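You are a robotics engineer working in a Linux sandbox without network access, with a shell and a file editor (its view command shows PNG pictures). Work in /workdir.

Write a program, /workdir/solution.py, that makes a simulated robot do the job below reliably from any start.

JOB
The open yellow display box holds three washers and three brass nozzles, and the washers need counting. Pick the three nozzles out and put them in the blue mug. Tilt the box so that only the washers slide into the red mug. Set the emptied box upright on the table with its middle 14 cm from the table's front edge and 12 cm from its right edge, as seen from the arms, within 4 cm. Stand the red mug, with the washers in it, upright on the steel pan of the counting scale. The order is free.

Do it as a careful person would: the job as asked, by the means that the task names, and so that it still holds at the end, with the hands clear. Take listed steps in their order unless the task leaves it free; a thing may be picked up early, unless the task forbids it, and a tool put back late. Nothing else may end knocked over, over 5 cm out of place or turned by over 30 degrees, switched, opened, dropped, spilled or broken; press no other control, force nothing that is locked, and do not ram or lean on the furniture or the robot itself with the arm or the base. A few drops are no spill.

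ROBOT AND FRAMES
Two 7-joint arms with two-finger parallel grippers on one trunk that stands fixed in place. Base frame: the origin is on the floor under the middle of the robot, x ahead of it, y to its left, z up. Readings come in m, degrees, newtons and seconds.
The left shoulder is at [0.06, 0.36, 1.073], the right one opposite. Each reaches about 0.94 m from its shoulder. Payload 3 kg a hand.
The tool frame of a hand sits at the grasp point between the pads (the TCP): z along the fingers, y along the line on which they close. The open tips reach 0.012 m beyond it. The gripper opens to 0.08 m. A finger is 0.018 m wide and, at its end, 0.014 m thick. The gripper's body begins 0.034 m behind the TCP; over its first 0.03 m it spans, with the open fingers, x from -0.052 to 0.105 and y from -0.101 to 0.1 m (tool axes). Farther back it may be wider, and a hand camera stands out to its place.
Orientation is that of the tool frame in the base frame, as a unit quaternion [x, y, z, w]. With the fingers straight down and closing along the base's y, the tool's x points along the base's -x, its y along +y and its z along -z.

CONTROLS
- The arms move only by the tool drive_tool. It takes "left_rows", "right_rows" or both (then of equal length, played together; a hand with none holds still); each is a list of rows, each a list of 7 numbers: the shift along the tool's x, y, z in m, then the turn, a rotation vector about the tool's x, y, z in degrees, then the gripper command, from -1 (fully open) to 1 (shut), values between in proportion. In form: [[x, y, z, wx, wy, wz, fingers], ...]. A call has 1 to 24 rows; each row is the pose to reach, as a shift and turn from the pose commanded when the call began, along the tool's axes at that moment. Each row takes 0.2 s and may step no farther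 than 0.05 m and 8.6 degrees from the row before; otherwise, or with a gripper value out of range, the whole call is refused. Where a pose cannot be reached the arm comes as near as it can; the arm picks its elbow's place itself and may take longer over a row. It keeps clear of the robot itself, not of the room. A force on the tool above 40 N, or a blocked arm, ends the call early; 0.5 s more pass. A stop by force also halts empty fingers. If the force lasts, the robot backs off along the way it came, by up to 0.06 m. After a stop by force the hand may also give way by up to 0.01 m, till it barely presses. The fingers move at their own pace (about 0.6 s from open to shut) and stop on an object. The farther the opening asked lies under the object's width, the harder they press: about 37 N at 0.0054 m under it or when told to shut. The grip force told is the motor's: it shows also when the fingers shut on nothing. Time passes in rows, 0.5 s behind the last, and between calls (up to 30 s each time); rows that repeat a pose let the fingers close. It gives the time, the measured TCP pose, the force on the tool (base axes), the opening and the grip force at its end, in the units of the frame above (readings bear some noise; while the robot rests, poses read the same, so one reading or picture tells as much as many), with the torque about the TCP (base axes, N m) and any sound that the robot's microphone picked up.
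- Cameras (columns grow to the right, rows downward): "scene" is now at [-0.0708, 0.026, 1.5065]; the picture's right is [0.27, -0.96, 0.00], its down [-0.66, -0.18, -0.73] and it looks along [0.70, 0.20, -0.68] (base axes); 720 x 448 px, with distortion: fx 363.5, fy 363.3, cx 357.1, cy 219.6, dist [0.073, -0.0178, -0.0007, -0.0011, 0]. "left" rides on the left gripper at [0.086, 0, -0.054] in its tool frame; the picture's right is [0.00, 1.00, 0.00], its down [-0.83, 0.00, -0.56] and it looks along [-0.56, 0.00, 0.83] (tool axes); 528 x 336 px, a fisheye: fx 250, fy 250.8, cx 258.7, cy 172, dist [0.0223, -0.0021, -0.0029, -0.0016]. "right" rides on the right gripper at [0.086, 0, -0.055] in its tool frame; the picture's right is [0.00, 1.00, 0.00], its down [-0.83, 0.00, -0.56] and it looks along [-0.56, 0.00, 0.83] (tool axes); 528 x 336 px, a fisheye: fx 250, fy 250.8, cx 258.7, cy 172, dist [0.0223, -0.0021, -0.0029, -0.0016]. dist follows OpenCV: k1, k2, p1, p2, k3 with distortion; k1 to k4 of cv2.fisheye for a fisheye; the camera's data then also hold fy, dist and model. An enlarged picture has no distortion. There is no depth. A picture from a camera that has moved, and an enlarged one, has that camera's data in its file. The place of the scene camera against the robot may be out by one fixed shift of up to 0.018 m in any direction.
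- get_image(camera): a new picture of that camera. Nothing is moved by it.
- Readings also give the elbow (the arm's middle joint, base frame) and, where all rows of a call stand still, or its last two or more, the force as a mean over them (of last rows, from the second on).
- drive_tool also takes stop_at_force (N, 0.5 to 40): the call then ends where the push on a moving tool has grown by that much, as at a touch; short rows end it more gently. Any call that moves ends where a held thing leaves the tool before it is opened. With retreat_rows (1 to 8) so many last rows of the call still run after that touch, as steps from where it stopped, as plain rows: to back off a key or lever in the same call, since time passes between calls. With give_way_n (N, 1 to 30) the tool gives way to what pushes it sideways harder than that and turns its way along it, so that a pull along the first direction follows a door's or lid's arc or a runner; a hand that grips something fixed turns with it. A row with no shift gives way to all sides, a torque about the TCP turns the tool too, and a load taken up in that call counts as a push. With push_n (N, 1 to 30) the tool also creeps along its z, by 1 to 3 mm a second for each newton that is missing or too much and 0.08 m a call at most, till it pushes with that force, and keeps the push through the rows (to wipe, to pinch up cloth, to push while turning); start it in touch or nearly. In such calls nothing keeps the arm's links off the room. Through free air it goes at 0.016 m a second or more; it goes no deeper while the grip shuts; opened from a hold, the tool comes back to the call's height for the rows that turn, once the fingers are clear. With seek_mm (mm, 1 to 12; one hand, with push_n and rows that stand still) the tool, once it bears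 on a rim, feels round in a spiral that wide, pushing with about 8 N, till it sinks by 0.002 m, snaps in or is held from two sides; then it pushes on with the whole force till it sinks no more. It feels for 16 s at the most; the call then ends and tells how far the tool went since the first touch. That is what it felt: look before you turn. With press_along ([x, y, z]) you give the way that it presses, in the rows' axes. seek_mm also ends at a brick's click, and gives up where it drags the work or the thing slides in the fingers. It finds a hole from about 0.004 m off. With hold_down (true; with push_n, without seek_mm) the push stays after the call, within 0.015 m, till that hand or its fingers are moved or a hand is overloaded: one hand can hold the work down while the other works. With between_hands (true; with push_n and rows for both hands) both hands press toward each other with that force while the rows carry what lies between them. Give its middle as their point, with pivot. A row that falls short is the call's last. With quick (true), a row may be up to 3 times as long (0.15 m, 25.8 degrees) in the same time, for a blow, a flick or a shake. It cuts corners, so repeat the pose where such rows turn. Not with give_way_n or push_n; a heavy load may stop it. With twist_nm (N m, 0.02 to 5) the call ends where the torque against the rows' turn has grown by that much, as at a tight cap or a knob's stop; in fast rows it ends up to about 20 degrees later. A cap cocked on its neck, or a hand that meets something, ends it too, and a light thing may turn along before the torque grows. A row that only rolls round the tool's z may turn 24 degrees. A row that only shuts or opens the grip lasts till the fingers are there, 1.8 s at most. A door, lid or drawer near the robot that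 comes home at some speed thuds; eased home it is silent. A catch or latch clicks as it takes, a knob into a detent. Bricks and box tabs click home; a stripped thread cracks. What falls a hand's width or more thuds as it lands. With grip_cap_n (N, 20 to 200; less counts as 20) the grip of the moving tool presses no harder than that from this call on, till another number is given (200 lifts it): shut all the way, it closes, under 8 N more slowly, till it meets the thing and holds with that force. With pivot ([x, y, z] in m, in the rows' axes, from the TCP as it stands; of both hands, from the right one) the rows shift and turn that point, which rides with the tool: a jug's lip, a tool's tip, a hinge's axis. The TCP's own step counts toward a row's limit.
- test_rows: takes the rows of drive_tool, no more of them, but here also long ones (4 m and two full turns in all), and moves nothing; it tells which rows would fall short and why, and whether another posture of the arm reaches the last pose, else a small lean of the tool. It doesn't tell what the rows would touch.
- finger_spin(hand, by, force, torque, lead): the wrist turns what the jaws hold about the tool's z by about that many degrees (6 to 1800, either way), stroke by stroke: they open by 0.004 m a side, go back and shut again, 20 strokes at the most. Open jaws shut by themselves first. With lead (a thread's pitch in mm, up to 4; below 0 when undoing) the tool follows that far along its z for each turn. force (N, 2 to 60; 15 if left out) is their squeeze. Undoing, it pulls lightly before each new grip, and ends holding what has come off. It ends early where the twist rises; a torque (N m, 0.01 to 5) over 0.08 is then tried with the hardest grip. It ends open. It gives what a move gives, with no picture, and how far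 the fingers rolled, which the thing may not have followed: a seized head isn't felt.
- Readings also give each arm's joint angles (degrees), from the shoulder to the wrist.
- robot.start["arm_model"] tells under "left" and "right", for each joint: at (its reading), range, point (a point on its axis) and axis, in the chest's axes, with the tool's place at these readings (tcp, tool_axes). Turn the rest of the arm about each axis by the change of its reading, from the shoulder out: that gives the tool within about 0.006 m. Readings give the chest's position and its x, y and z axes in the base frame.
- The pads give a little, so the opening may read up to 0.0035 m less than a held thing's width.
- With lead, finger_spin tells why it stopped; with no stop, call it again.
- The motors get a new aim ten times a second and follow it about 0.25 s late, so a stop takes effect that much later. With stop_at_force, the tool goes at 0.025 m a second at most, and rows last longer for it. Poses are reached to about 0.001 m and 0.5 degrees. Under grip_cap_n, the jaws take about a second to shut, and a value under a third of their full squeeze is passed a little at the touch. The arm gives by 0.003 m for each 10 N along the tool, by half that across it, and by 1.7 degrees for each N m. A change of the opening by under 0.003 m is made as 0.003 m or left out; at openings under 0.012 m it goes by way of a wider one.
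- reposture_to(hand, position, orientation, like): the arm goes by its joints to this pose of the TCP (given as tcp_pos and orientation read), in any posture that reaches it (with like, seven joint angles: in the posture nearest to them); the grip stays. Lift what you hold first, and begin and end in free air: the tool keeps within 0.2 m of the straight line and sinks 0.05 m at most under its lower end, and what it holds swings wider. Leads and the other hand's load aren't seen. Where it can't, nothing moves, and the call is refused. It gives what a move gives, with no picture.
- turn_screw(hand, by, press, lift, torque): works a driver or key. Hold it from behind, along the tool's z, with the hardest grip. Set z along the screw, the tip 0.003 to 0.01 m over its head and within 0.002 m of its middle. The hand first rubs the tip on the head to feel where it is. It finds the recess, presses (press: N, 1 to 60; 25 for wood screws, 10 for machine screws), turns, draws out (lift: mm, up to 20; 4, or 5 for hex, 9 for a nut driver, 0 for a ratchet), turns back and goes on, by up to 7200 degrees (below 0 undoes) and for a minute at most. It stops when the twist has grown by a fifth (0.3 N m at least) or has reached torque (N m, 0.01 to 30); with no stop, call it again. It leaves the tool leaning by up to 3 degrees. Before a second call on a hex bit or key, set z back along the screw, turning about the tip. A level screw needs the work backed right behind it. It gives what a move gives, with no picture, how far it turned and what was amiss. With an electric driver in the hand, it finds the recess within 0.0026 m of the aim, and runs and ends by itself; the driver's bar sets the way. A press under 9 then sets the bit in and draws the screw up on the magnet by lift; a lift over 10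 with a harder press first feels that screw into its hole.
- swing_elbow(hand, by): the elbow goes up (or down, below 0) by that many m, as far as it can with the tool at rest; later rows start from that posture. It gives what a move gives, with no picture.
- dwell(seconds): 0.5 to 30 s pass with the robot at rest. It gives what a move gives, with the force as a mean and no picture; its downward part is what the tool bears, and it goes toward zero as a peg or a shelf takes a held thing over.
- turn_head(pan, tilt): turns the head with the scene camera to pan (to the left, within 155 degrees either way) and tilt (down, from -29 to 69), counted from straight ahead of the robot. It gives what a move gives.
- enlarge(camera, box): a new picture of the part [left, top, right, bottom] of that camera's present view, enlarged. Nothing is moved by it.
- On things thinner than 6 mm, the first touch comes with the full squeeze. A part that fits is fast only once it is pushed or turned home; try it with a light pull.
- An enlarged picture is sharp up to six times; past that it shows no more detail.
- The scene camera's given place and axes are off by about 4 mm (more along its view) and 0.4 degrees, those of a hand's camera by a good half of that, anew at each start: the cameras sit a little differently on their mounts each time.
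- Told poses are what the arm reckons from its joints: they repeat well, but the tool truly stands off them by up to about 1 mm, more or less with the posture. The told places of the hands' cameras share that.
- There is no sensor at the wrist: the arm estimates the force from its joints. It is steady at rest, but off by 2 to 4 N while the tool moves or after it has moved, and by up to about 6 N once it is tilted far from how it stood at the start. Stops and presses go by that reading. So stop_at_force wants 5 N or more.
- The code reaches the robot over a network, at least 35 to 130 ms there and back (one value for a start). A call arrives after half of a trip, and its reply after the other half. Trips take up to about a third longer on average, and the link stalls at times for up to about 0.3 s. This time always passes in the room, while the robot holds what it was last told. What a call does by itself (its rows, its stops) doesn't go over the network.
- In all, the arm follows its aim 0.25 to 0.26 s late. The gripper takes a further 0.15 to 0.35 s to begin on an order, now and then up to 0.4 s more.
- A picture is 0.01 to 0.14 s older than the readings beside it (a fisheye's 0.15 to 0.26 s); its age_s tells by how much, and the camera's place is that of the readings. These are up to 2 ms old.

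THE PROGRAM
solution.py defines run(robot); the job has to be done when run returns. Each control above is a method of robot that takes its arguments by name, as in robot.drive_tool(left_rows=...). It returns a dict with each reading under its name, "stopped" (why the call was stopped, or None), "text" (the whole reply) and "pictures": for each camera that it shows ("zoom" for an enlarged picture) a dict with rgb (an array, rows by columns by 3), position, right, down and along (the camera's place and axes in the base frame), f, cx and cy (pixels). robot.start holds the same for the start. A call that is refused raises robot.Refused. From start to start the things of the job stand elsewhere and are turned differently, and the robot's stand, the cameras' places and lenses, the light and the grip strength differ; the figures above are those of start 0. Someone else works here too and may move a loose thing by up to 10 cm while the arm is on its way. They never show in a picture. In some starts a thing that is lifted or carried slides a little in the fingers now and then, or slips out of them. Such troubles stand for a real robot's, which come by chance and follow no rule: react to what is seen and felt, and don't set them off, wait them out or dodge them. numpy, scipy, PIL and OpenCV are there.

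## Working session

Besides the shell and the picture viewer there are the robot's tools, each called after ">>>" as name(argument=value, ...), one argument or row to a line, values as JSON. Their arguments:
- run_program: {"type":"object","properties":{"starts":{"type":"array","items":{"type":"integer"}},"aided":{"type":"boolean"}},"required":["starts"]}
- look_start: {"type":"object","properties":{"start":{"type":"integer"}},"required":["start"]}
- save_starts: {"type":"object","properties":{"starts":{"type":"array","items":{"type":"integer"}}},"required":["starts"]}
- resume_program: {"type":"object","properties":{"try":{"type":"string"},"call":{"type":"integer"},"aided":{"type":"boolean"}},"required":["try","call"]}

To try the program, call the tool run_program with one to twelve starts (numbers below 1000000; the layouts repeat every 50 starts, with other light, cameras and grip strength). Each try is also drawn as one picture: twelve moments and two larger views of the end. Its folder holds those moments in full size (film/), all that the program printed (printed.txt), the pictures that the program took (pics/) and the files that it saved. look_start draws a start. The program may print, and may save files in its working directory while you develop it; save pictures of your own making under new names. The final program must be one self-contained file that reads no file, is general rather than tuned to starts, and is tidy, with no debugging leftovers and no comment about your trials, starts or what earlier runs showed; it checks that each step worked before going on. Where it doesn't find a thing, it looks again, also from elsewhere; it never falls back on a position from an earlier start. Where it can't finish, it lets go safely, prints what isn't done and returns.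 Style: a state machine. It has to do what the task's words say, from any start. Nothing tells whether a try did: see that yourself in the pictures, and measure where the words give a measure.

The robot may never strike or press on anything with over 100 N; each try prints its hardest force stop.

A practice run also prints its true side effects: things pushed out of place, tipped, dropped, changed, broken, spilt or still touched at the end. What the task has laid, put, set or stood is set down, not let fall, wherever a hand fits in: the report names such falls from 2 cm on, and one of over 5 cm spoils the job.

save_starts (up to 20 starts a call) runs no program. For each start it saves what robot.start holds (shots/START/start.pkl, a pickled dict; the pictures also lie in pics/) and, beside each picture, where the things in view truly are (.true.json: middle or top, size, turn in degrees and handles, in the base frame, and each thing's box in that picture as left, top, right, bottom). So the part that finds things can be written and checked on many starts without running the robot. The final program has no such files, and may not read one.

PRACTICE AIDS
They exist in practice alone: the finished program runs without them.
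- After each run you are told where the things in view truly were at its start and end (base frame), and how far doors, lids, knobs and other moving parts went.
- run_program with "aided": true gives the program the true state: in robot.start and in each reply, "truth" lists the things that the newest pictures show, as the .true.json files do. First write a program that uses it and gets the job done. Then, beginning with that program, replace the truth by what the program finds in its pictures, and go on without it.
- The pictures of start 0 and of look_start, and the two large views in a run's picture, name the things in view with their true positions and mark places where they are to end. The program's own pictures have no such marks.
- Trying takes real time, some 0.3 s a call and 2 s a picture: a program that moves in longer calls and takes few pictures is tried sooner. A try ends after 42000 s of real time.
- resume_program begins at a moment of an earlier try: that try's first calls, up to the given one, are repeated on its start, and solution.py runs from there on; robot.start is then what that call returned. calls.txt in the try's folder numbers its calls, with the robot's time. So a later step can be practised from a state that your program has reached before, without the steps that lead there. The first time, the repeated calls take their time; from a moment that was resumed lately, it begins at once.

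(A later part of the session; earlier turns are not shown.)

```bash
cd /workdir && ls && wc -l src/*.py && cat build.sh && cat src/a_head.py src/b_arm.py
```

```text
build.sh
dev
pics
runs
shots
solution.py
src
start0
  239 src/a_head.py
  266 src/b_arm.py
   92 src/c_pic.py
  270 src/d_find.py
  173 src/e_plan.py
  439 src/f_job.py
 1479 total
#!/bin/bash
cd /workdir; cat src/a_head.py src/b_arm.py src/c_pic.py src/d_find.py src/e_plan.py src/f_job.py "$@" > solution.py; python -c "import solution" && wc -l solution.py
"""Sort the yellow display box: nozzles to the blue mug, washers to the red mug on the scale.

The right arm brings the box forward to where the left arm reaches it. The left arm picks
the nozzles out, pours the washers over a corner of the box, sets the box on its mark and
carries the red mug to the scale. Lengths are in metres and angles in degrees, in the base
frame unless said otherwise.
"""
from contextlib import suppress
from dataclasses import dataclass
from functools import partial
from itertools import product

import cv2
import numpy as np
from scipy.ndimage import gaussian_filter1d, map_coordinates
from scipy.optimize import least_squares
from scipy.spatial.transform import Rotation

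# Sizes of the furniture and the things.
TABLE_Z = 0.74
BOX_HALF = np.array([0.06, 0.075])
BOX_HEIGHT, BOX_FLOOR, BOX_WALL = 0.05, 0.004, 0.002
MUG_RADIUS, MUG_INNER, MUG_HEIGHT, MUG_FLOOR, MUG_HANDLE = 0.043, 0.037, 0.08, 0.004, 0.075
HANDLE_BOW = np.array([(0.05, 0.068), (0.055, 0.068), (0.06, 0.067), (0.065, 0.064), (0.068, 0.057)])
PAN_HALF = np.array([0.085, 0.125])
PAN_Z, PAN_LIP = 0.82, 0.008
SCALE_HALF, SCALE_AHEAD = np.array([0.165, 0.155]), 0.055
NOZZLE_LENGTH, NOZZLE_HEX, NOZZLE_RADIUS = 0.045, 0.014, 0.012
NOZZLE_GRIP, NOZZLE_LYING = 0.034, 0.009
WASHER_RADIUS, WASHER_THICK = 0.012, 0.003

# What the job asks for.
COUNT = 3
BOX_MARK = np.array([0.14, 0.12])

UP = np.array([0.0, 0.0, 1.0])
FINGERS_DOWN = np.diag([-1.0, 1.0, -1.0])
CAMERA_IN_TOOL = np.array([0.086, 0.0, -0.054])
CAMERA_SLANT = 34.0
FULL_OPENING, GRIP_OPENING, FINGERTIP = 0.08, 0.026, 0.012


class Setback(Exception):
    """A step did not work out; the state machine looks again and goes on from what it sees."""


# ---------------------------------------------------------------- geometry

def rotation(axis, degrees):
    """Rotation matrix about a unit axis."""
    x, y, z = axis
    cross = np.array([[0, -z, y], [z, 0, -x], [-y, x, 0]])
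    angle = np.radians(degrees)
    return np.eye(3) + np.sin(angle) * cross + (1 - np.cos(angle)) * cross @ cross


def heading(degrees):
    """Level unit vector(s) in the given direction(s)."""
    angle = np.radians(degrees)
    return np.stack([np.cos(angle), np.sin(angle), np.zeros_like(angle)], axis=-1)


def bearing(vector):
    return float(np.degrees(np.arctan2(vector[1], vector[0])))


def wrapped(degrees, middle=0.0, period=360.0):
    return (degrees - middle + period / 2) % period - period / 2 + middle


def at_height(point, z):
    return np.array([point[0], point[1], z])


def level_distance(a, b):
    return float(np.hypot(a[0] - b[0], a[1] - b[1]))


def circle(middle, radius):
    return middle + radius * heading(np.arange(0, 360, 30))


def grid(xs, ys, zs):
    return np.array(list(product(xs, ys, zs)), float)


@dataclass
class Pose:
    """A frame: its origin, and its axes as columns."""
    point: np.ndarray
    axes: np.ndarray

    def __matmul__(self, other):
        return Pose(self.point + self.axes @ other.point, self.axes @ other.axes)

    def inverse(self):
        return Pose(-self.axes.T @ self.point, self.axes.T)

    def place(self, local):
        return np.asarray(local) @ self.axes.T + self.point

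    def shifted(self, by):
        return Pose(self.point + by, self.axes)

    @property
    def yaw(self):
        return bearing(self.axes[:, 0])


def upright(point, yaw):
    return Pose(np.asarray(point, float), rotation(UP, yaw))


def tool_pose(point, yaw, lean=0.0):
    """Fingers down with the camera looking along yaw; a positive lean raises the camera."""
    return Pose(np.asarray(point, float), rotation(UP, yaw) @ rotation((0, 1, 0), lean) @ FINGERS_DOWN)


def view_pose(target, yaw, height, slant):
    """Tool pose whose camera sees the target from that height, slanting, clear of the fingers."""
    tool = tool_pose(np.zeros(3), yaw, CAMERA_SLANT - 8 - slant)
    camera = target + height * (UP - np.tan(np.radians(slant)) * heading(yaw))
    return tool.shifted(camera - tool.place(CAMERA_IN_TOOL))


def eased(count):
    """Fractions of a path that start and end slowly; the largest step is under 1.5 / count."""
    t = np.arange(1, count + 1) / count
    return t * t * (3 - 2 * t)


# ---------------------------------------------------------------- things and room

@dataclass
class Mug:
    """The middle of its foot, and the way its handle points if that has been seen."""
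    point: np.ndarray
    handle: float = None

    @property
    def rim(self):
        return self.point + MUG_HEIGHT * UP

    def solids(self):
        if self.handle is None:
            return [Solid(self.rim, (0, 0), 0, MUG_HANDLE)]
        middle = self.rim + (MUG_RADIUS + MUG_HANDLE) / 2 * heading(self.handle)
        return [Solid(self.rim, (0, 0), 0, MUG_RADIUS),
                Solid(middle, ((MUG_HANDLE - MUG_RADIUS) / 2, 0.008), self.handle)]


@dataclass
class Nozzle:
    """The place under the middle of its tip; for a lying one, also the way the tip points."""
    foot: np.ndarray
    lying: float = None

    @property
    def tip(self):
        return self.foot + (NOZZLE_GRIP if self.lying is None else NOZZLE_LYING) * UP

    @property
    def hexagon(self):
        return self.foot if self.lying is None else self.foot - (NOZZLE_GRIP - NOZZLE_HEX / 2) * heading(self.lying)

    @property
    def top(self):
        return self.hexagon + (NOZZLE_LENGTH if self.lying is None else 2 * NOZZLE_RADIUS) * UP

    def solids(self):
        if self.lying is None:
            return [Solid(self.foot + NOZZLE_HEX * UP, (0, 0), 0, NOZZLE_RADIUS),
                    Solid(self.top, (0, 0), 0, NOZZLE_RADIUS / 2)]
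        return [Solid(self.top, (NOZZLE_HEX / 2, NOZZLE_RADIUS), self.lying),
                Solid(self.tip + NOZZLE_RADIUS / 2 * UP, (NOZZLE_RADIUS, NOZZLE_RADIUS / 2), self.lying)]


@dataclass
class Solid:
    """An upright block, grown by a radius, that reaches down from its top."""
    top: np.ndarray
    half: tuple
    yaw: float
    radius: float = 0.0

    def distance(self, points):
        local = (points - self.top) @ rotation(UP, self.yaw)
        out = np.abs(local[..., :2]) - self.half
        aside = np.linalg.norm(np.maximum(out, 0), axis=-1) + np.minimum(out.max(axis=-1), 0) - self.radius
        return np.maximum(aside, local[..., 2])


def box_solids(box):
    walls = []
    for axis, sign in product((0, 1), (-1, 1)):
        middle, half = np.array([0, 0, BOX_HEIGHT]), BOX_HALF.copy()
        middle[axis], half[axis] = sign * (BOX_HALF[axis] - BOX_WALL / 2), BOX_WALL / 2
        walls.append(Solid(box.place(middle), half, box.yaw))
    return walls


def scale_solid(pan):
    return Solid(pan.place([-SCALE_AHEAD, 0, PAN_LIP]), SCALE_HALF, pan.yaw)


def distances(points, solids):
    return np.min([solid.distance(points) for solid in solids], axis=0)


def clearance(points, solids):
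    return float(distances(points, solids).min())


def finger_points(opening):
    """Points on the two fingers, in tool axes."""
    profile = [(FINGERTIP, 0, 0.014), (0.004, 0, 0.015), (-0.005, 0, 0.016), (-0.012, 0.006, 0.02),
               (-0.021, 0.011, 0.026), (-0.034, 0.011, 0.026)]
    return np.array([(x, side * (opening / 2 + y), z) for z, inner, outer in profile
                     for x, y, side in product((-0.01, 0, 0.01), np.linspace(inner, outer, 4), (-1, 1))])


def hand_in_view(opening):
    """The corners of the parts of the hand that its own camera sees, in tool axes."""
    finger = np.array([(0.012, -0.003, 0.015), (0.012, 0.017, 0.015), (-0.012, -0.003, 0.015),
                       (-0.012, 0.002, -0.034), (0.018, 0.01, -0.034), (0.018, 0.04, -0.03)]) + [0, opening / 2, 0]
    palm = [grid((0.025,), (y, y + 0.05), (-0.031, -0.07)) for y in (-0.1, -0.05, 0, 0.05)]
    return [finger, finger * [1, -1, 1], *palm]


HAND_POINTS = np.vstack([
    grid((-0.022, 0, 0.022), np.linspace(-0.101, 0.101, 15), (-0.034,)),
    grid((-0.03, 0.03), np.linspace(-0.101, 0.101, 9), (-0.06, -0.1)),
    grid((-0.055,), (-0.018, 0.018), (-0.045, -0.086)),
    grid((0.075, 0.09, 0.108), (-0.018, 0.018), (-0.047, -0.085)),
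    grid((-0.045, 0, 0.045), (-0.045, 0, 0.045), (-0.15, -0.22, -0.29))])
OPEN_HAND, SHUT_HAND = (np.vstack([finger_points(opening), HAND_POINTS]) for opening in (GRIP_OPENING, 0))
BOX_POINTS = np.array([(x, y, z) for x, y, z in grid(np.linspace(-1, 1, 9), np.linspace(-1, 1, 9), (0, 0.5, 1))
                       if max(abs(x), abs(y)) == 1]) * [*BOX_HALF, BOX_HEIGHT]

# ---------------------------------------------------------------- the arms

class Linkage:
    """The joints of one arm, to foresee whether and in what posture it follows a path."""

    def __init__(self, model, chest):
        self.rest = np.array(model["at"], float)
        self.low, self.high = np.array(model["range"], float).T
        self.points = chest.place(model["point"])
        axes = np.array(model["axis"]) @ chest.axes.T
        self.axes = axes / np.linalg.norm(axes, axis=1, keepdims=True)
        self.tool = chest @ Pose(np.array(model["tcp"]),
                                 Rotation.from_matrix(np.transpose(model["tool_axes"])).as_matrix())

    def forward(self, angles):
        turned, moved = np.eye(3), np.zeros(3)
        points, axes = [], []
        for point, axis, angle in zip(self.points, self.axes, angles - self.rest):
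            points.append(turned @ point + moved)
            axes.append(turned @ axis)
            turned = turned @ rotation(axis, angle)
            moved = points[-1] - turned @ point
        return Pose(moved, turned) @ self.tool, np.array(points), np.array(axes)

    def solve(self, angles, goal):
        """The nearest joint angles that reach the goal, or None."""
        for _ in range(12):
            tool, points, axes = self.forward(angles)
            off = goal.axes @ tool.axes.T
            error = np.r_[goal.point - tool.point, 0.15 * (off - off.T)[[2, 0, 1], [1, 2, 0]]]
            if error @ error < 0.001 ** 2:
                return angles
            jacobian = np.vstack([np.cross(axes, tool.point - points).T, 0.3 * axes.T])
            step = np.degrees(jacobian.T @ np.linalg.solve(jacobian @ jacobian.T + 1e-4 * np.eye(6), error))
            angles = np.clip(angles + step * min(1, 12 / np.abs(step).max()), self.low, self.high)
        return None

    def follow(self, angles, path):
        """The last angles and the ease of the path: degrees to spare at the joints' ends, less jerks."""
        ease = 90.0
        for goal in path:
            after = self.solve(angles, goal)
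            if after is None:
                return None, -np.inf
            spare = np.minimum(after - self.low, self.high - after).min()
            ease = min(ease, spare, 60 - 2 * np.abs(after - angles).max())
            angles = after
        return angles, ease


class Arm:
    """One arm with its hand and camera. Both arms share the dict of the latest readings."""
    TRAVEL_Z = TABLE_Z + 0.175
    TOUCH, GRIP = 7, 40

    def __init__(self, robot, name, state):
        self.robot, self.name, self.state = robot, name, state
        chest = Pose(np.array(robot.start["chest position"]), np.transpose(robot.start["chest axes"]))
        self.linkage = Linkage(robot.start["arm_model"][name], chest)
        self.shoulder = self.linkage.points[0]
        self.side = 1 if name == "left" else -1
        self.opening = min(self.width, FULL_OPENING)
        self.camera_shift = np.zeros(3)
        self.taken_at = None
        self.drops = []

    @property
    def holding(self):
        return self.taken_at is not None

    @property
    def pose(self):
        return Pose(np.array(self.state[self.name + "_tcp_pos"]),
                    Rotation.from_quat(self.state[self.name + "_orientation"]).as_matrix())

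    @property
    def angles(self):
        return np.array(self.state[self.name + "_joint angles"], float)

    @property
    def width(self):
        return self.state[self.name + "_gripper_width"]

    def outward(self, point):
        return bearing(point - self.shoulder)

    # Paths

    def yaw_and_tilt(self, pose):
        """Splits an orientation into a yaw within the wrist's travel and the tilt that remains."""
        turn = pose.axes @ FINGERS_DOWN
        yaw = np.degrees(np.arctan2(turn[1, 0] - turn[0, 1], turn[0, 0] + turn[1, 1]))
        yaw = wrapped(yaw, self.outward(pose.point) - 45 * self.side)
        return yaw, Rotation.from_matrix(rotation(UP, -yaw) @ turn).as_rotvec(degrees=True)

    def line(self, start, goal, pace=1.0):
        (yaw0, tilt0), (yaw1, tilt1) = self.yaw_and_tilt(start), self.yaw_and_tilt(goal)
        turn = abs(yaw1 - yaw0) + np.linalg.norm(tilt1 - tilt0)
        steps = max(np.linalg.norm(goal.point - start.point) / 0.045, turn / 8) / pace
        return [Pose(start.point + t * (goal.point - start.point),
                     rotation(UP, yaw0 + t * (yaw1 - yaw0))
                     @ Rotation.from_rotvec(tilt0 + t * (tilt1 - tilt0), degrees=True).as_matrix() @ FINGERS_DOWN)
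                for t in eased(int(1.5 * steps) + 1)]

    def through(self, goals, pace=1.0, start=None):
        path = [start or self.pose]
        for goal in goals:
            path += self.line(path[-1], goal, pace)
        return path[1:]

    def route(self, goal, pace=1.0, start=None):
        """A path to the goal that crosses the table above everything on it."""
        start = start or self.pose
        ends = [end.shifted((self.TRAVEL_Z - end.point[2]) * UP)
                for end in (start, goal) if end.point[2] < self.TRAVEL_Z - 0.005]
        return self.through(ends + [goal], pace, start)

    def raised(self, least):
        """The pose straight above the present one that is clear of the things."""
        return self.pose.shifted(max(least, self.TRAVEL_Z - self.pose.point[2]) * UP)

    def ease(self, path):
        return self.linkage.follow(self.angles, path)[1]

    def easiest(self, goals):
        """The first of the goals that the arm reaches with ease, else the easiest, else None."""
        best, best_ease = None, 3.0
        for goal in goals:
            ease = self.ease(self.route(goal))
            if ease > 15:
                return goal
            if ease > best_ease:
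                best, best_ease = goal, ease
        return best

    # Motion

    def drive(self, rows, **options):
        fingers = 1 - 2 * self.opening / FULL_OPENING
        rows = [[*map(float, row), float(fingers)] for row in rows]
        reply = self.robot.drive_tool(**{self.name + "_rows": rows}, **options)
        self.state.update(reply)
        if self.holding and self.width < 0.001:
            self.taken_at = None
            self.drops.insert(0, at_height(self.pose.point, TABLE_Z))
            raise Setback(f"the {self.name} hand lost what it held")
        return reply["stopped"]

    def play(self, path, **options):
        """Drives along the path and tells whether it was stopped."""
        path = path + path[-1:]
        calls = -(-len(path) // 24)
        size = -(-len(path) // calls)
        for first in range(0, len(path), size):
            base = self.pose.inverse()
            steps = [base @ pose for pose in path[first:first + size]]
            rows = [np.r_[step.point, Rotation.from_matrix(step.axes).as_rotvec(degrees=True)] for step in steps]
            if self.drive(limited(rows), **options):
                return True
            miss = self.pose.inverse() @ path[first:first + size][-1]
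            if np.linalg.norm(miss.point) > 0.008 or np.trace(miss.axes) < 1 + 2 * np.cos(np.radians(4)):
                raise Setback(f"the {self.name} arm fell short")
        return False

    def follow(self, path):
        if self.play(path):
            raise Setback(f"the {self.name} arm was stopped on its way")

    def move(self, goal, pace=1.0):
        self.follow(self.line(self.pose, goal, pace))

    def go(self, goal, pace=1.0):
        self.follow(self.route(goal, pace))

    def feel(self, goal):
        """Moves slowly toward the goal and tells whether something, felt twice, is in the way."""
        return all(self.play(self.line(self.pose, goal, 0.5), stop_at_force=self.TOUCH) for _ in range(2))

    def draw(self, stroke):
        """Slides the fingertips by the stroke while they press on what is under them."""
        self.drive([np.r_[t * stroke @ self.pose.axes, 0, 0, 0] for t in np.linspace(0.1, 1, 10)], push_n=self.TOUCH)

    def park(self):
        goal = tool_pose([0.4, 0.6 * self.side, 1.13], 0)
        if np.linalg.norm(self.pose.point - goal.point) > 0.02:
            self.go(goal)

    # Hand

    def open(self, opening):
        if abs(opening - self.opening) > 0.001:
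            self.opening = opening
            self.drive([np.zeros(6)] * 2)

    def take(self, tool, thinnest, thickest):
        """Comes down to the pose, shuts the hand and checks that it holds something of that width."""
        if self.feel(tool):
            raise Setback(f"the {self.name} hand met something before it had reached its grip")
        self.opening = 0.0
        self.drive([np.zeros(6)] * 6, grip_cap_n=self.GRIP)
        if not thinnest <= self.width <= thickest:
            raise Setback(f"the {self.name} hand shut to {self.width * 1000:.1f} mm and does not hold the thing")
        self.taken_at = tool

    def release(self, by=0.02):
        """Opens the hand a little, backs the fingers off if they jam against a wall, and rises clear."""
        self.taken_at = None
        self.open(min(self.width + by, FULL_OPENING))
        if self.width < self.opening - 0.001:
            self.open(max(self.width - 0.003, 0))
        self.move(self.raised(0.05), 0.7)

    def set_down(self, tool):
        """Lowers what the hand holds until it bears on what is under it, and lets go."""
        if not self.feel(tool.shifted(-0.012 * UP)) or self.pose.point[2] > tool.point[2] + 0.02:
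            raise Setback(f"the {self.name} hand did not feel its load come to rest where it should")
        self.release(0.014)

    def put_back(self):
        """Returns what the hand holds, level again, to where it was taken."""
        lifted = self.raised(0.05)
        self.follow(self.through([lifted, Pose(at_height(self.taken_at.point, lifted.point[2]), self.taken_at.axes)], 0.5))
        self.set_down(self.taken_at)

    # Camera

    def aim(self, target, height, slant, turn=0):
        """Takes the camera to see the target, looking along the arm but for the turn, as nearly as it can."""
        goal = self.easiest(view_pose(target, self.outward(target) + (turn + off) * self.side, height, slant + more)
                            for more in (0, 15, 30) for off in (0, 20, -20, 45, -45, 90))
        if goal is None:
            raise Setback(f"the {self.name} camera cannot be brought to look at {target.round(2)}")
        self.go_to_look(goal)

    def go_to_look(self, goal):
        """Goes to the pose with the fingers out of the camera's way; they open only above the things."""
        if self.opening < FULL_OPENING and self.pose.point[2] < self.TRAVEL_Z - 0.005:
            self.move(self.raised(0))
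        self.open(FULL_OPENING)
        self.go(goal)

    def picture(self):
        data = self.robot.get_image(camera=self.name)["pictures"][self.name]
        return Picture(data, self.pose, self.width, self.camera_shift)

    def close_up(self, wide, points):
        """An enlarged picture of the part of a wide one that shows the points."""
        pixels = wide.project(points)
        low = np.clip(pixels.min(axis=0), 0, wide.size - 20)
        high = np.clip(pixels.max(axis=0), low + 20, wide.size)
        data = self.robot.enlarge(camera=self.name, box=[int(v) for v in (*low, *high)])["pictures"]["zoom"]
        return Picture(data, self.pose, self.width, self.camera_shift)


def limited(rows):
    """The rows, each held back as far as needed to stay within the step that a row may make."""
    kept = [np.zeros(6)]
    for row in rows:
        step = row - kept[-1]
        turn = (Rotation.from_rotvec(kept[-1][3:], degrees=True).inv()
                * Rotation.from_rotvec(row[3:], degrees=True)).magnitude()
        excess = max(np.linalg.norm(step[:3]) / 0.049, np.degrees(turn) / 8.4, 1.0)
        kept.append(kept[-1] + step / excess)
    return kept[1:]
```

```bash
cd /workdir && cat src/c_pic.py src/d_find.py
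```

```text
# ---------------------------------------------------------------- pictures

class Picture:
    """A picture from a hand's camera. What the hand hides, and what is out of view, reads as NaN."""

    def __init__(self, data, tool, opening, shift):
        self.tool = tool
        self.position = np.array(data["position"], float) + tool.axes @ shift
        self.axes = np.array([data["right"], data["down"], data["along"]], float)
        self.focal = np.array([data["f"], data.get("fy", data["f"])])
        self.centre = np.array([data["cx"], data["cy"]])
        self.fisheye = np.array(data["dist"]) if data.get("model") == "fisheye" else None
        self.size = np.array(data["rgb"].shape[1::-1])
        logs = np.log(cv2.GaussianBlur(np.asarray(data["rgb"], np.float32), (0, 0), 0.6) + 4)
        for part in hand_in_view(opening):
            outline = cv2.convexHull(self.project(tool.place(part), 1.6).astype(np.int32))
            cv2.fillConvexPoly(logs, outline, (np.nan,) * 3)
        red, green, blue = np.moveaxis(logs, -1, 0)
        self.light, self.red, self.yellow = logs.mean(axis=-1), red - green, green - blue

    def project(self, points, widest=1.04):
        """Pixels (column, row) of points of any array shape; far outside for those out of view."""
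        x, y, z = np.moveaxis((np.asarray(points) - self.position) @ self.axes.T, -1, 0)
        radius = np.maximum(np.hypot(x, y), 1e-9)
        angle = np.arctan2(radius, z)
        if self.fisheye is None:
            bent = np.tan(np.minimum(angle, widest))
        else:
            bent = angle * np.polyval([*self.fisheye[::-1], 1], np.minimum(angle, 1.1) ** 2)
        bent = np.where(angle < widest, bent, 50.0)
        return np.stack([x, y], axis=-1) * (bent / radius)[..., None] * self.focal + self.centre

    def sample(self, image, points):
        """The image's values where the points show."""
        pixels = self.project(points)
        values = map_coordinates(image, [pixels[..., 1].ravel(), pixels[..., 0].ravel()], order=1, cval=np.nan)
        return values.reshape(pixels.shape[:-1]).astype(np.float32)


class Patch:
    """A level grid around a place, through which a picture is seen as if from straight above."""

    def __init__(self, middle, half, step):
        self.step = step
        self.offsets = self.mesh(np.broadcast_to(half, 2))
        self.middle = np.asarray(middle, float)

    def mesh(self, half):
        xs, ys = (self.step * np.arange(-count, count + 1) for count in np.round(half / self.step))
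        return np.stack(np.meshgrid(xs, ys, 0.0, indexing="ij"), axis=-1)[:, :, 0]

    def points(self, z):
        return self.offsets + at_height(self.middle, z)

    def mean_over(self, values, shape, reach, yaw=0.0):
        """For each place, the mean of the values under the shape set there; unseen ones count as 0."""
        kernel = shape(*np.moveaxis(self.mesh(np.full(2, reach)) @ rotation(UP, yaw), -1, 0)[:2]).astype(np.float32)
        return cv2.filter2D(np.nan_to_num(values).astype(np.float32), -1, kernel / kernel.sum(),
                            borderType=cv2.BORDER_CONSTANT)

    def best(self, scores, yaws, z):
        """The pose with the highest of the scores, which are given yaw by yaw, and that score."""
        scores = np.array(scores)
        turn, row, column = np.unravel_index(scores.argmax(), scores.shape)
        return upright(self.points(z)[row, column], yaws[turn]), float(scores.max())


def disk(diameter):
    return cv2.getStructuringElement(cv2.MORPH_ELLIPSE, (2 * int(diameter / 2) + 1,) * 2)


def ramp(values, low, high):
    """-1 at low, 1 at high and in proportion between."""
    return np.clip(2 * (values - low) / (high - low) - 1, -1, 1)


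def band(half, inner, outer):
    """The shape that lies between two distances from a rectangle's outline, inward ones negative."""
    def shape(x, y):
        distance = np.maximum(np.abs(x) - half[0], np.abs(y) - half[1])
        return (inner <= distance) & (distance <= outer)
    return shape


def block(first, last, half_width):
    return lambda x, y: (first <= x) & (x <= last) & (np.abs(y) <= half_width)


def ring(inner, outer):
    return lambda x, y: (inner <= np.hypot(x, y)) & (np.hypot(x, y) <= outer)


# ---------------------------------------------------------------- finding the things

# Each finder takes a picture and, if there is one, the last sighting to search around.
# It returns None where the thing does not show.

WORK_AREA = (np.array([0.6, 0.1]), np.array([0.4, 0.6]))
FRONT_RIGHT = np.array([0.45, -0.2])


def find_corner(picture, near=None):
    """The table's front right corner, with x away from the front edge and y away from the right one."""
    patch = Patch(FRONT_RIGHT if near is None else near.point, 0.36, 0.004)
    table = np.nanmedian(picture.sample(picture.red, Patch([0.5, 0], (0.15, 0.25), 0.01).points(TABLE_Z)))
    warmth = ramp(picture.sample(picture.red, patch.points(TABLE_Z)), table - 0.17, table - 0.02)

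    def edges(first, last):
        return [lambda x, y: (first <= x) & (x <= last) & (0 <= y) & (y <= 0.16),
                lambda x, y: (first <= y) & (y <= last) & (0 <= x) & (x <= 0.16)]

    yaws = np.arange(-20, 21, 1.0)
    scores = []
    for yaw in yaws:
        front, right = (patch.mean_over(warmth, inside, 0.18, yaw) - patch.mean_over(warmth, outside, 0.18, yaw)
                        for inside, outside in zip(edges(0.001, 0.017), edges(-0.017, -0.001)))
        scores.append(np.sqrt(np.maximum(front, 0) * np.maximum(right, 0)))
    corner, score = patch.best(scores, yaws, TABLE_Z)
    return corner if score > 1.2 else None


def box_outline(box, camera):
    """Points on the box's outline as the camera sees it, and the outward directions there."""
    half = np.r_[BOX_HALF, BOX_HEIGHT / 2]
    points, outward = [], []
    for along, first, second in product(range(3), (-1, 1), (-1, 1)):
        edge, one, other = np.roll(np.eye(3), -along, axis=0) * [[1], [first], [second]]
        local = (one + other + np.linspace(-0.9, 0.9, 15)[:, None] * edge) * half + half[2] * UP
        sight = local - box.inverse().place(camera)
        if (sight[0] @ one) * (sight[0] @ other) < 0:
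            across = np.cross(sight, edge)
            across *= (np.sign(across @ (one + other)) / np.linalg.norm(across, axis=1))[:, None]
            points.append(local)
            outward.append(across @ box.axes.T)
    return np.vstack(points), np.vstack(outward)


def fit_box(picture, box, frame, freedom):
    """Fits the box's outline to the edge of the yellow; None if too little of it is seen.

    The freedom tells how far it may be shifted along (m) and turned about (degrees) the frame's axes.
    """
    def moved(by):
        by = by * freedom
        return frame @ Pose(by[:3], Rotation.from_rotvec(by[3:], degrees=True).as_matrix()) @ frame.inverse() @ box

    by = np.zeros(6)
    for reach in (0.014, 0.007, 0.004):
        local, outward = box_outline(moved(by), picture.position)
        offsets = np.arange(-reach, reach, 0.0004)
        probes = moved(by).place(local)[:, None] + offsets[:, None] * outward[:, None]
        yellow = ramp(picture.sample(picture.yellow, probes), 0.24, 0.56)
        drop = np.nan_to_num(-gaussian_filter1d(yellow, 2, axis=1, order=1) / 0.2)
        clear = drop.max(axis=1) > 0.5
        if clear.sum() < 12:
            return None
        edge = probes[np.arange(len(local)), drop.argmax(axis=1)]

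        def misses(by):
            return np.r_[((moved(by).place(local) - edge) * outward).sum(axis=1)[clear] / 0.0007, by]
        by = least_squares(misses, by, loss="soft_l1").x
    seen = np.isfinite(yellow).all(axis=1).sum()
    return moved(by) if (np.abs(misses(by)[:-6]) < 2).sum() > max(12, 0.5 * seen) else None


def find_box(picture, near=None):
    """The upright box: the one rectangle of its size that is yellow at both its foot and its rim."""
    patch = Patch(*WORK_AREA, 0.004) if near is None else Patch(near.point, 0.22, 0.004)
    yellow = np.minimum(*(ramp(picture.sample(picture.yellow, patch.points(TABLE_Z + z)), 0.3, 0.52)
                          for z in (0, BOX_HEIGHT)))
    yaws = np.arange(-90, 90, 5.0)
    box, score = patch.best([patch.mean_over(yellow, band(BOX_HALF, -0.03, -0.001), 0.12, yaw)
                             - patch.mean_over(yellow, band(BOX_HALF, 0.001, 0.015), 0.12, yaw)
                             for yaw in yaws], yaws, TABLE_Z)
    if score < 0.9:
        return None
    box = fit_box(picture, box, box, np.array([0.02, 0.02, 0.0005, 0, 0, 20]))
    return box and upright(at_height(box.point, TABLE_Z), wrapped(box.yaw, near.yaw if near else 0, 180))


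def rim_scores(picture, patch, z):
    """For each place, how much of a mug's dark rim runs round it at that height; 1 at the most."""
    light = picture.sample(picture.light, patch.points(z))

    def arcs(x, y):
        return (np.abs(np.hypot(x, y) - MUG_RADIUS) < 0.0011) & (np.abs(y) < 0.2 * np.abs(x))

    scores = []
    for way in np.arange(0, 180, 22.5):
        down, right, _ = 0.004 / patch.step * heading(way)
        sides = [cv2.warpAffine(light, np.array([[1, 0, sign * right], [0, 1, sign * down]]), light.shape[::-1],
                                borderValue=np.nan) for sign in (-1, 1)]
        darker = (np.minimum(*sides) + np.mean(sides, axis=0)) / 2 - light
        scores.append(patch.mean_over(np.tanh(darker / 0.15), arcs, 0.046, way))
    return np.mean(scores, axis=0)


def mug_looks(picture, foot, colour):
    """How much of the colour shows on the wall or the handle of a mug standing there, and the handle's way."""
    strength = (np.minimum(picture.red, picture.red - picture.yellow + 0.2) if colour == "red"
                else 0.2 - 0.75 * (picture.red + picture.yellow))
    turns = np.arange(0, 360, 5.0)
    ways = heading(turns)[:, None]
    wall = foot + MUG_INNER * ways + np.linspace(0.01, 0.065, 8)[:, None] * UP
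    wall = wall[((picture.position - wall)[:, 0] * ways[:, 0]).sum(axis=1) > 0.01]
    bow = foot + HANDLE_BOW[:, :1] * ways + HANDLE_BOW[:, 1:] * UP
    sight = picture.position - bow
    rising = [bow + sight * share * (foot[2] + MUG_HEIGHT - bow[..., 2:]) / sight[..., 2:] for share in (0, 0.5, 1)]
    sinking = [bow - sight * share * (bow[..., 2:] - foot[2]) / sight[..., 2:] for share in (0.3, 0.6, 1)]
    apart = np.linalg.norm((np.array(rising + sinking) - foot)[..., :2], axis=-1).min(axis=0) > MUG_RADIUS
    on_wall, on_bow = (np.nan_to_num(ramp(picture.sample(strength, points), 0.28, 0.5) / 2 + 0.5)
                       for points in (wall, bow))
    on_bow = gaussian_filter1d((on_bow * apart).mean(axis=1), 1, mode="wrap")
    return (max(on_bow.max(), on_wall.sum() / max(on_wall.size, 80)),
            turns[on_bow.argmax()] if on_bow.max() > 0.4 else None)


def find_mug(colour, picture, near=None):
    """The upright mug of that colour, by its rim. One that is still where it was need not show its colour."""
    z = TABLE_Z if near is None else near.point[2]
    rim = z + MUG_HEIGHT - 0.002
    patch = Patch(*WORK_AREA, 0.0015) if near is None else Patch(near.point, 0.2, 0.0015)
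    scores = np.max([rim_scores(picture, patch, rim + off) for off in (-0.004, 0.004)], axis=0)
    for _ in range(4):
        place, _ = patch.best([scores], [0], z)
        scores[np.linalg.norm(patch.points(z) - place.point, axis=-1) < MUG_RADIUS] = 0
        fine = Patch(place.point, 0.06, 0.0007)
        place, score = fine.best([rim_scores(picture, fine, rim + off) - 15 * abs(off)
                                  for off in np.linspace(-0.006, 0.006, 7)], np.zeros(7), z)
        strength, handle = mug_looks(picture, place.point, colour)
        rival, _ = mug_looks(picture, place.point, "blue" if colour == "red" else "red")
        unmoved = near is not None and level_distance(place.point, near.point) < 0.02
        if score > 0.35 and (unmoved or strength > 0.3) and rival < max(strength, 0.3):
            return Mug(place.point, near.handle if unmoved and handle is None else handle)
    return None


def find_pan(picture, near=None):
    """The top of the scale's pan: a smooth rectangle, brighter than all around it. Its x points away."""
    patch = Patch(*WORK_AREA, 0.004) if near is None else Patch(near.point, 0.4, 0.004)
    light = picture.sample(picture.light, patch.points(PAN_Z))
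    bright = np.maximum(light - np.nanmedian(light), 0)
    rough = np.minimum(np.hypot(*np.gradient(light)), 0.1)
    yaws = np.arange(-90, 90, 3.0)
    pan, score = patch.best([patch.mean_over(bright, band(PAN_HALF, -0.03, 0.002), 0.18, yaw)
                             - patch.mean_over(bright, band(PAN_HALF, 0.006, 0.02), 0.18, yaw)
                             - 5 * patch.mean_over(rough, band(PAN_HALF, -0.1, -0.015), 0.18, yaw)
                             for yaw in yaws], yaws, PAN_Z)
    return pan if score > 0.3 else None


# What shows where on a nozzle, from the middle of its tip: (cue, height, shape, weight).
UPRIGHT_TIP, LYING_TIP = ring(0, 0.005), block(-0.009, 0.009, 0.004)
LYING_HEXAGON = block(-NOZZLE_GRIP, NOZZLE_HEX - NOZZLE_GRIP, 0.009)
LYING_FLANKS = band((0.01, 0.005), 0.002, 0.007)
NOZZLE_IN_BOX = ([("not yellow", NOZZLE_GRIP, UPRIGHT_TIP, 1), ("not yellow", NOZZLE_GRIP, ring(0.008, 0.013), -0.4)],
                 [("not yellow", NOZZLE_LYING, LYING_TIP, 0.9), ("not yellow", NOZZLE_LYING, LYING_FLANKS, -0.4),
                  ("edges", NOZZLE_LYING, block(-NOZZLE_GRIP - 0.002, -0.014, 0.013), 0.15)])
NOZZLE_ON_TABLE = ([("yellow", 0.01, ring(0, 0.0105), 0.9), ("yellow", 0.01, ring(0.016, 0.021), -0.5),
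                    ("yellow", NOZZLE_GRIP, UPRIGHT_TIP, -0.4), ("bright", NOZZLE_GRIP, UPRIGHT_TIP, 0.2)],
                   [("yellow", NOZZLE_LYING, LYING_HEXAGON, 0.7), ("yellow", NOZZLE_LYING, LYING_FLANKS, -0.2),
                    ("bright", NOZZLE_LYING, LYING_TIP, 0.6), ("bright", NOZZLE_LYING, LYING_FLANKS, -0.1)])


def nozzle_cues(picture, spot):
    """Images from -1 to 1 of what sets a nozzle off from the box's floor or from the table."""
    scale = picture.focal[0] / np.linalg.norm(picture.position - spot)
    light = np.nan_to_num(picture.light)
    pale = cv2.GaussianBlur(np.nan_to_num(ramp(picture.yellow, 0.72, 0.5), nan=-1), (0, 0), 0.0005 * scale)
    raised = cv2.morphologyEx(light, cv2.MORPH_TOPHAT, disk(0.03 * scale))
    return {"yellow": ramp(picture.yellow - np.nanmedian(picture.yellow), 0.12, 0.3),
            "not yellow": cv2.morphologyEx(pale, cv2.MORPH_OPEN, disk(0.0098 * scale)),
            "bright": np.minimum(ramp(raised, 0.05, 0.25), ramp(picture.yellow, 0.7, 0.45)),
            "edges": ramp(np.hypot(*np.gradient(picture.light)) * scale, 0, 100)}


def find_nozzles(pictures, patch, floor, looks, possible):
    """The nozzles on that floor which show at the same place in two of the pictures.

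    possible(points) tells where a part of one can be at all.
    """
    ways = np.arange(0, 360, 10.0)
    places = patch.points(floor)
    scores = []
    for picture in pictures:
        cues = nozzle_cues(picture, at_height(patch.middle, floor))
        views = {(cue, z): picture.sample(cues[cue], patch.points(floor + z)) for cue, z, _, _ in sum(looks, [])}
        scores.append([sum(weight * patch.mean_over(views[cue, z], shape, 0.04, way) for cue, z, shape, weight in look)
                       for look, way in [(looks[0], 0)] + [(looks[1], way) for way in ways]])
    second, first = np.sort(scores, axis=0)[-2:]
    scores = (0.75 * second + 0.25 * first) * possible(places)
    scores[1:] *= [possible(places - (NOZZLE_GRIP - 0.003) * heading(way)) for way in ways]
    nozzles = []
    while len(nozzles) < COUNT and scores.max() > 0.86:
        pose, row, column = np.unravel_index(scores.argmax(), scores.shape)
        nozzle = Nozzle(places[row, column], ways[pose - 1] if pose else None)
        nozzles.append(nozzle)
        tip, hexagon = (np.linalg.norm(places - part, axis=-1) for part in (nozzle.foot, nozzle.hexagon))
        scores[:, (tip < 0.014) | (hexagon < 0.014)] = 0
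        for score, way in zip(scores[1:], ways):
            score[np.linalg.norm(places - 0.027 * heading(way) - nozzle.hexagon, axis=-1) < 0.016] = 0
    return nozzles


def nozzles_in_box(pictures, box):
    def inside(points):
        return (np.abs(box.inverse().place(points)[..., :2]) < BOX_HALF - 0.006).all(axis=-1)
    return find_nozzles(pictures, Patch(box.point, 0.11, 0.001), TABLE_Z + BOX_FLOOR, NOZZLE_IN_BOX, inside)


def nozzles_on_table(pictures, middle, solids):
    def free(points):
        return distances(points, solids) > 0.002
    return find_nozzles(pictures, Patch(middle, 0.16, 0.0013), TABLE_Z, NOZZLE_ON_TABLE, free)


def find_washers(picture, middle, half, floor, least):
    """The places of the washers that lie flat on that floor, by their outer and inner edges."""
    patch = Patch(middle, half, 0.0006)
    points = patch.points(floor + WASHER_THICK)
    slopes = np.array([np.gradient(cv2.GaussianBlur(picture.sample(image, points), (0, 0), 1))
                       for image in (picture.light, picture.yellow)])
    scores = np.zeros((2, *points.shape[:2]))
    for way in np.arange(0, 180, 15.0):
        across, along = (np.hypot(*np.tensordot(heading(turn)[:2], slopes, (0, 1))) for turn in (way, way + 90))
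        edge = np.tanh((across - 1.5 * along) / 0.03)
        for score, radius in zip(scores, (WASHER_RADIUS, WASHER_RADIUS / 2)):
            score += patch.mean_over(edge, lambda x, y: ring(radius - 0.0007, radius + 0.0007)(x, y)
                                     & (np.abs(y) < 0.15 * np.abs(x)), 0.014, way) / 12
    scores = scores.min(axis=0)
    washers = []
    for _ in range(COUNT + 1):
        place, score = patch.best([scores], [0], floor)
        if score < least:
            break
        washers.append(place.point)
        scores[np.linalg.norm(points - place.point, axis=-1) < 0.005] = 0
    return washers


def washers_in_box(picture, box):
    return [place for place in find_washers(picture, box.point, 0.1, TABLE_Z + BOX_FLOOR, 0.3)
            if (np.abs(box.inverse().place(place)[:2]) < BOX_HALF - 0.008).all()]


def camera_shift(pictures, box):
    """How far the camera sits off its place, in tool axes, from where the box shows from different sides."""
    fits = [fit_box(picture, box, box, np.array([0.02, 0.02, 0.02, 0, 0, 20])) for picture in pictures]
    if not all(fits):
        return None
    terms = np.vstack([np.c_[np.eye(3)[:, :2], -picture.tool.axes] for picture in pictures])
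    return np.linalg.lstsq(terms, np.concatenate([fit.point - TABLE_Z * UP for fit in fits]), rcond=None)[0][2:]


def brass_in(picture, mug):
    """The share of the mug's floor that nozzles cover, as seen from above."""
    patch = Patch(mug.point, MUG_INNER, 0.001)
    yellow = picture.sample(picture.yellow, patch.points(mug.point[2] + 0.025))
    inside = np.linalg.norm(patch.offsets, axis=-1) < MUG_INNER - 0.003
    return float(np.mean(yellow[inside] > np.nanpercentile(yellow[inside], 15) + 0.17))
```

```bash
cd /workdir && cat src/e_plan.py
```

```text
# ---------------------------------------------------------------- what has been seen

class Scene:
    """The last sighting of each thing, by name."""
    FINDERS = {"table's corner": find_corner, "pan": find_pan, "box": find_box,
               "red mug": partial(find_mug, "red"), "blue mug": partial(find_mug, "blue")}

    def __init__(self):
        self.seen = {}

    def __getitem__(self, name):
        return self.seen[name]

    def missing(self):
        return [name for name in self.FINDERS if name not in self.seen]

    def add_missing(self, picture):
        """Takes in those of the missing things that the picture shows steeply enough to place them."""
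        for name in self.missing():
            thing = self.FINDERS[name](picture)
            if thing is None and name == "red mug" and "pan" in self.seen:
                thing = self.FINDERS[name](picture, Mug(self["pan"].point))
            if thing and level_distance(thing.point, picture.position) < 0.93 * (picture.position - thing.point)[2]:
                self.seen[name] = thing

    def update(self, name, picture, least=0.0):
        """Tells how far the thing shows from its last sighting, or None; notes it if that is over the least."""
        thing = self.FINDERS[name](picture, self[name])
        if thing is None:
            return None
        moved = level_distance(thing.point, self[name].point)
        if moved >= least:
            self.seen[name] = thing
        return moved

    def lose(self, name):
        del self.seen[name]
        raise Setback(f"the {name} does not show where it was")

    def solids(self, but=None):
        parts = {"scale": [scale_solid(self["pan"])], "box": box_solids(self["box"]),
                 "red mug": self["red mug"].solids(), "blue mug": self["blue mug"].solids()}
        return [solid for name, part in parts.items() if name != but for solid in part]

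    def mark(self):
        return self["table's corner"].place([*BOX_MARK, 0])

    def box_on_mark(self):
        return "box" in self.seen and "table's corner" in self.seen and level_distance(self["box"].point, self.mark()) < 0.025

    def mug_on_pan(self):
        return ("red mug" in self.seen and "pan" in self.seen
                and (np.abs(self["pan"].inverse().place(self["red mug"].point)) < [*(PAN_HALF - MUG_RADIUS), 0.01]).all())

    def box_spot(self, room, arm, reach):
        """A place for the box near its mark that has that room around it and is within the arm's reach."""
        corner, solids = self["table's corner"], self.solids(but="box")
        yaw = wrapped(corner.yaw, self["box"].yaw, 90)

        def merit(spot):
            return (min(clearance(spot.place(BOX_POINTS), solids), room) - 0.1 * level_distance(spot.point, self.mark())
                    - 3 * max(level_distance(spot.point, arm.shoulder) - reach, 0))
        places = corner.place(grid(np.arange(0.11, 0.32, 0.01), np.arange(0.11, 0.32, 0.01), (0,)))
        return max((upright(place, yaw) for place in places), key=merit)


# ---------------------------------------------------------------- grips and paths

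LEANS = (0, 20, -20, 35, -35)


def hand_clearance(tool, solids):
    return clearance(tool.place(OPEN_HAND), solids)


def nozzle_grips(nozzle):
    """Tool poses that pinch the nozzle's tip, each after its cost for leaning and for being off the best spot."""
    if nozzle.lying is None:
        yaws, point = range(0, 360, 15), nozzle.tip + 0.006 * UP
    else:
        yaws, point = (nozzle.lying, nozzle.lying + 180), nozzle.tip + 0.008 * UP
    for yaw, lean, ahead in product(yaws, LEANS, (0, 0.004, -0.004)):
        cost = 0.1 * abs(lean) + 600 * abs(ahead) + 0.01 * abs(wrapped(yaw + 90))
        yield cost, tool_pose(point + ahead * heading(yaw), yaw, lean)


def nozzle_drags(nozzle, solids):
    """Poses of the shut hand on top of the nozzle, the roomiest first, and the stroke that leads into the open."""
    steps = np.linspace(0.005, 0.035, 4)[:, None]
    way = max(heading(np.arange(0, 360, 15)), key=lambda way: distances(nozzle.hexagon + steps * way, solids).mean())
    tools = [tool_pose(nozzle.top + FINGERTIP * UP + 0.005 * way, yaw, lean)
             for lean, yaw in product(LEANS, range(0, 360, 15))]
    return sorted(tools, key=lambda tool: -min(clearance(tool.place(SHUT_HAND), solids), 0.008)), 0.03 * way


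def nozzle_releases(mug, ahead, first):
    """Tool poses that hold a nozzle in the mug, off to one side after the other.

    Its hexagon is that far ahead of the tool, the way the camera looks. Only the slim ends of the
    fingers go below the rim, as the knuckles would wedge in the mug.
    """
    aside = np.clip(0.021 - abs(ahead), -0.006, 0.004)
    lean = 9 if abs(ahead) < 0.006 else 0
    for side, way in product(first + np.array([0, 120, 240, 60, 180, 300]), (1, -1)):
        if way * ahead > -0.006:
            tool = tool_pose(mug.rim + aside * heading(side), side + 90 - 90 * way, -lean * way)
            yield tool.shifted(0.017 * tool.axes[:, 2])


def bowed(path, danger):
    """The level path, bowed sideways as far as it pays to have less danger under it."""
    across = heading(bearing(path[-1].point - path[0].point) + 90)
    t = eased(len(path))[:, None]
    shifts = [3 * t * (1 - t) * (early * (1 - t) + late * t) * across
              for early, late in product(np.linspace(-0.3, 0.3, 21), repeat=2)]
    ground = np.array([at_height(pose.point, TABLE_Z) for pose in path])
    best = min(shifts, key=lambda shift: danger(ground + shift).mean() + 0.1 * np.abs(shift).max())
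    return [pose.shifted(shift) for pose, shift in zip(path, best)]


@dataclass
class WallGrip:
    """The tool in the box's frame, and the signs of the corner that lies opposite."""
    tool: Pose
    corner: np.ndarray


def wall_grips(places, lean):
    """Pinches on the box's walls; the places are shares of the way from a wall's middle to its end."""
    half = np.r_[BOX_HALF, 0]
    for wall, side, place in product((0, 90, 180, 270), (-90, 90), places):
        out, along = heading(wall).round(), heading(wall + side).round()
        point = out * (half - BOX_WALL / 2) + place * along * (half - 0.03) + (BOX_HEIGHT - 0.011) * UP
        yield WallGrip(tool_pose(point, wall - side, lean), -(out + along))


def rim_grips(mug):
    """Pinches on the mug's rim away from its handle, in a frame at its foot."""
    for at, side in product(range(0, 360, 15), (-90, 90)):
        if abs(wrapped(at - mug.handle)) >= 45:
            yield tool_pose((MUG_INNER + 0.002) * heading(at) + (MUG_HEIGHT - 0.012) * UP, at + side)


class Pour:
    """Tool poses that tilt the box over the corner opposite the grip, with that corner's lip over the mug."""
    READY, BRINK, EMPTY = 50, 80, 122

    def __init__(self, grip, mug, toward):
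        self.grip = grip
        self.lip = grip.corner * np.r_[BOX_HALF, 0] + BOX_HEIGHT * UP
        self.hinge = heading(bearing(grip.corner) + 90)
        self.yaw = toward - bearing(grip.corner)
        self.spot = mug.rim - 0.02 * heading(toward)

    def tool_at(self, tilt, spot, yaw):
        axes = rotation(UP, yaw) @ rotation(self.hinge, tilt)
        cosine = np.cos(np.radians(tilt))
        height = self.spot[2] + 0.011 + cosine * (BOX_HEIGHT + 0.008 if cosine > 0 else 0.014)
        return Pose(at_height(spot, height) - axes @ self.lip, axes) @ self.grip.tool

    def approach(self, box):
        """From level above a place of the box to the first tilt at the mug."""
        start = box.place(self.lip)
        turn = wrapped(self.yaw - box.yaw)
        steps = max(level_distance(start, self.spot) / 0.02, np.hypot(turn, self.READY) / 4)
        return [self.tool_at(self.READY * t, start + t * (self.spot - start), box.yaw + t * turn)
                for t in np.r_[0, eased(int(1.5 * steps) + 1)]]

    def tilting(self, first, last, step):
        return [self.tool_at(tilt, self.spot, self.yaw)
                for tilt in np.linspace(first, last, int(abs(last - first) / step) + 1)]
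```

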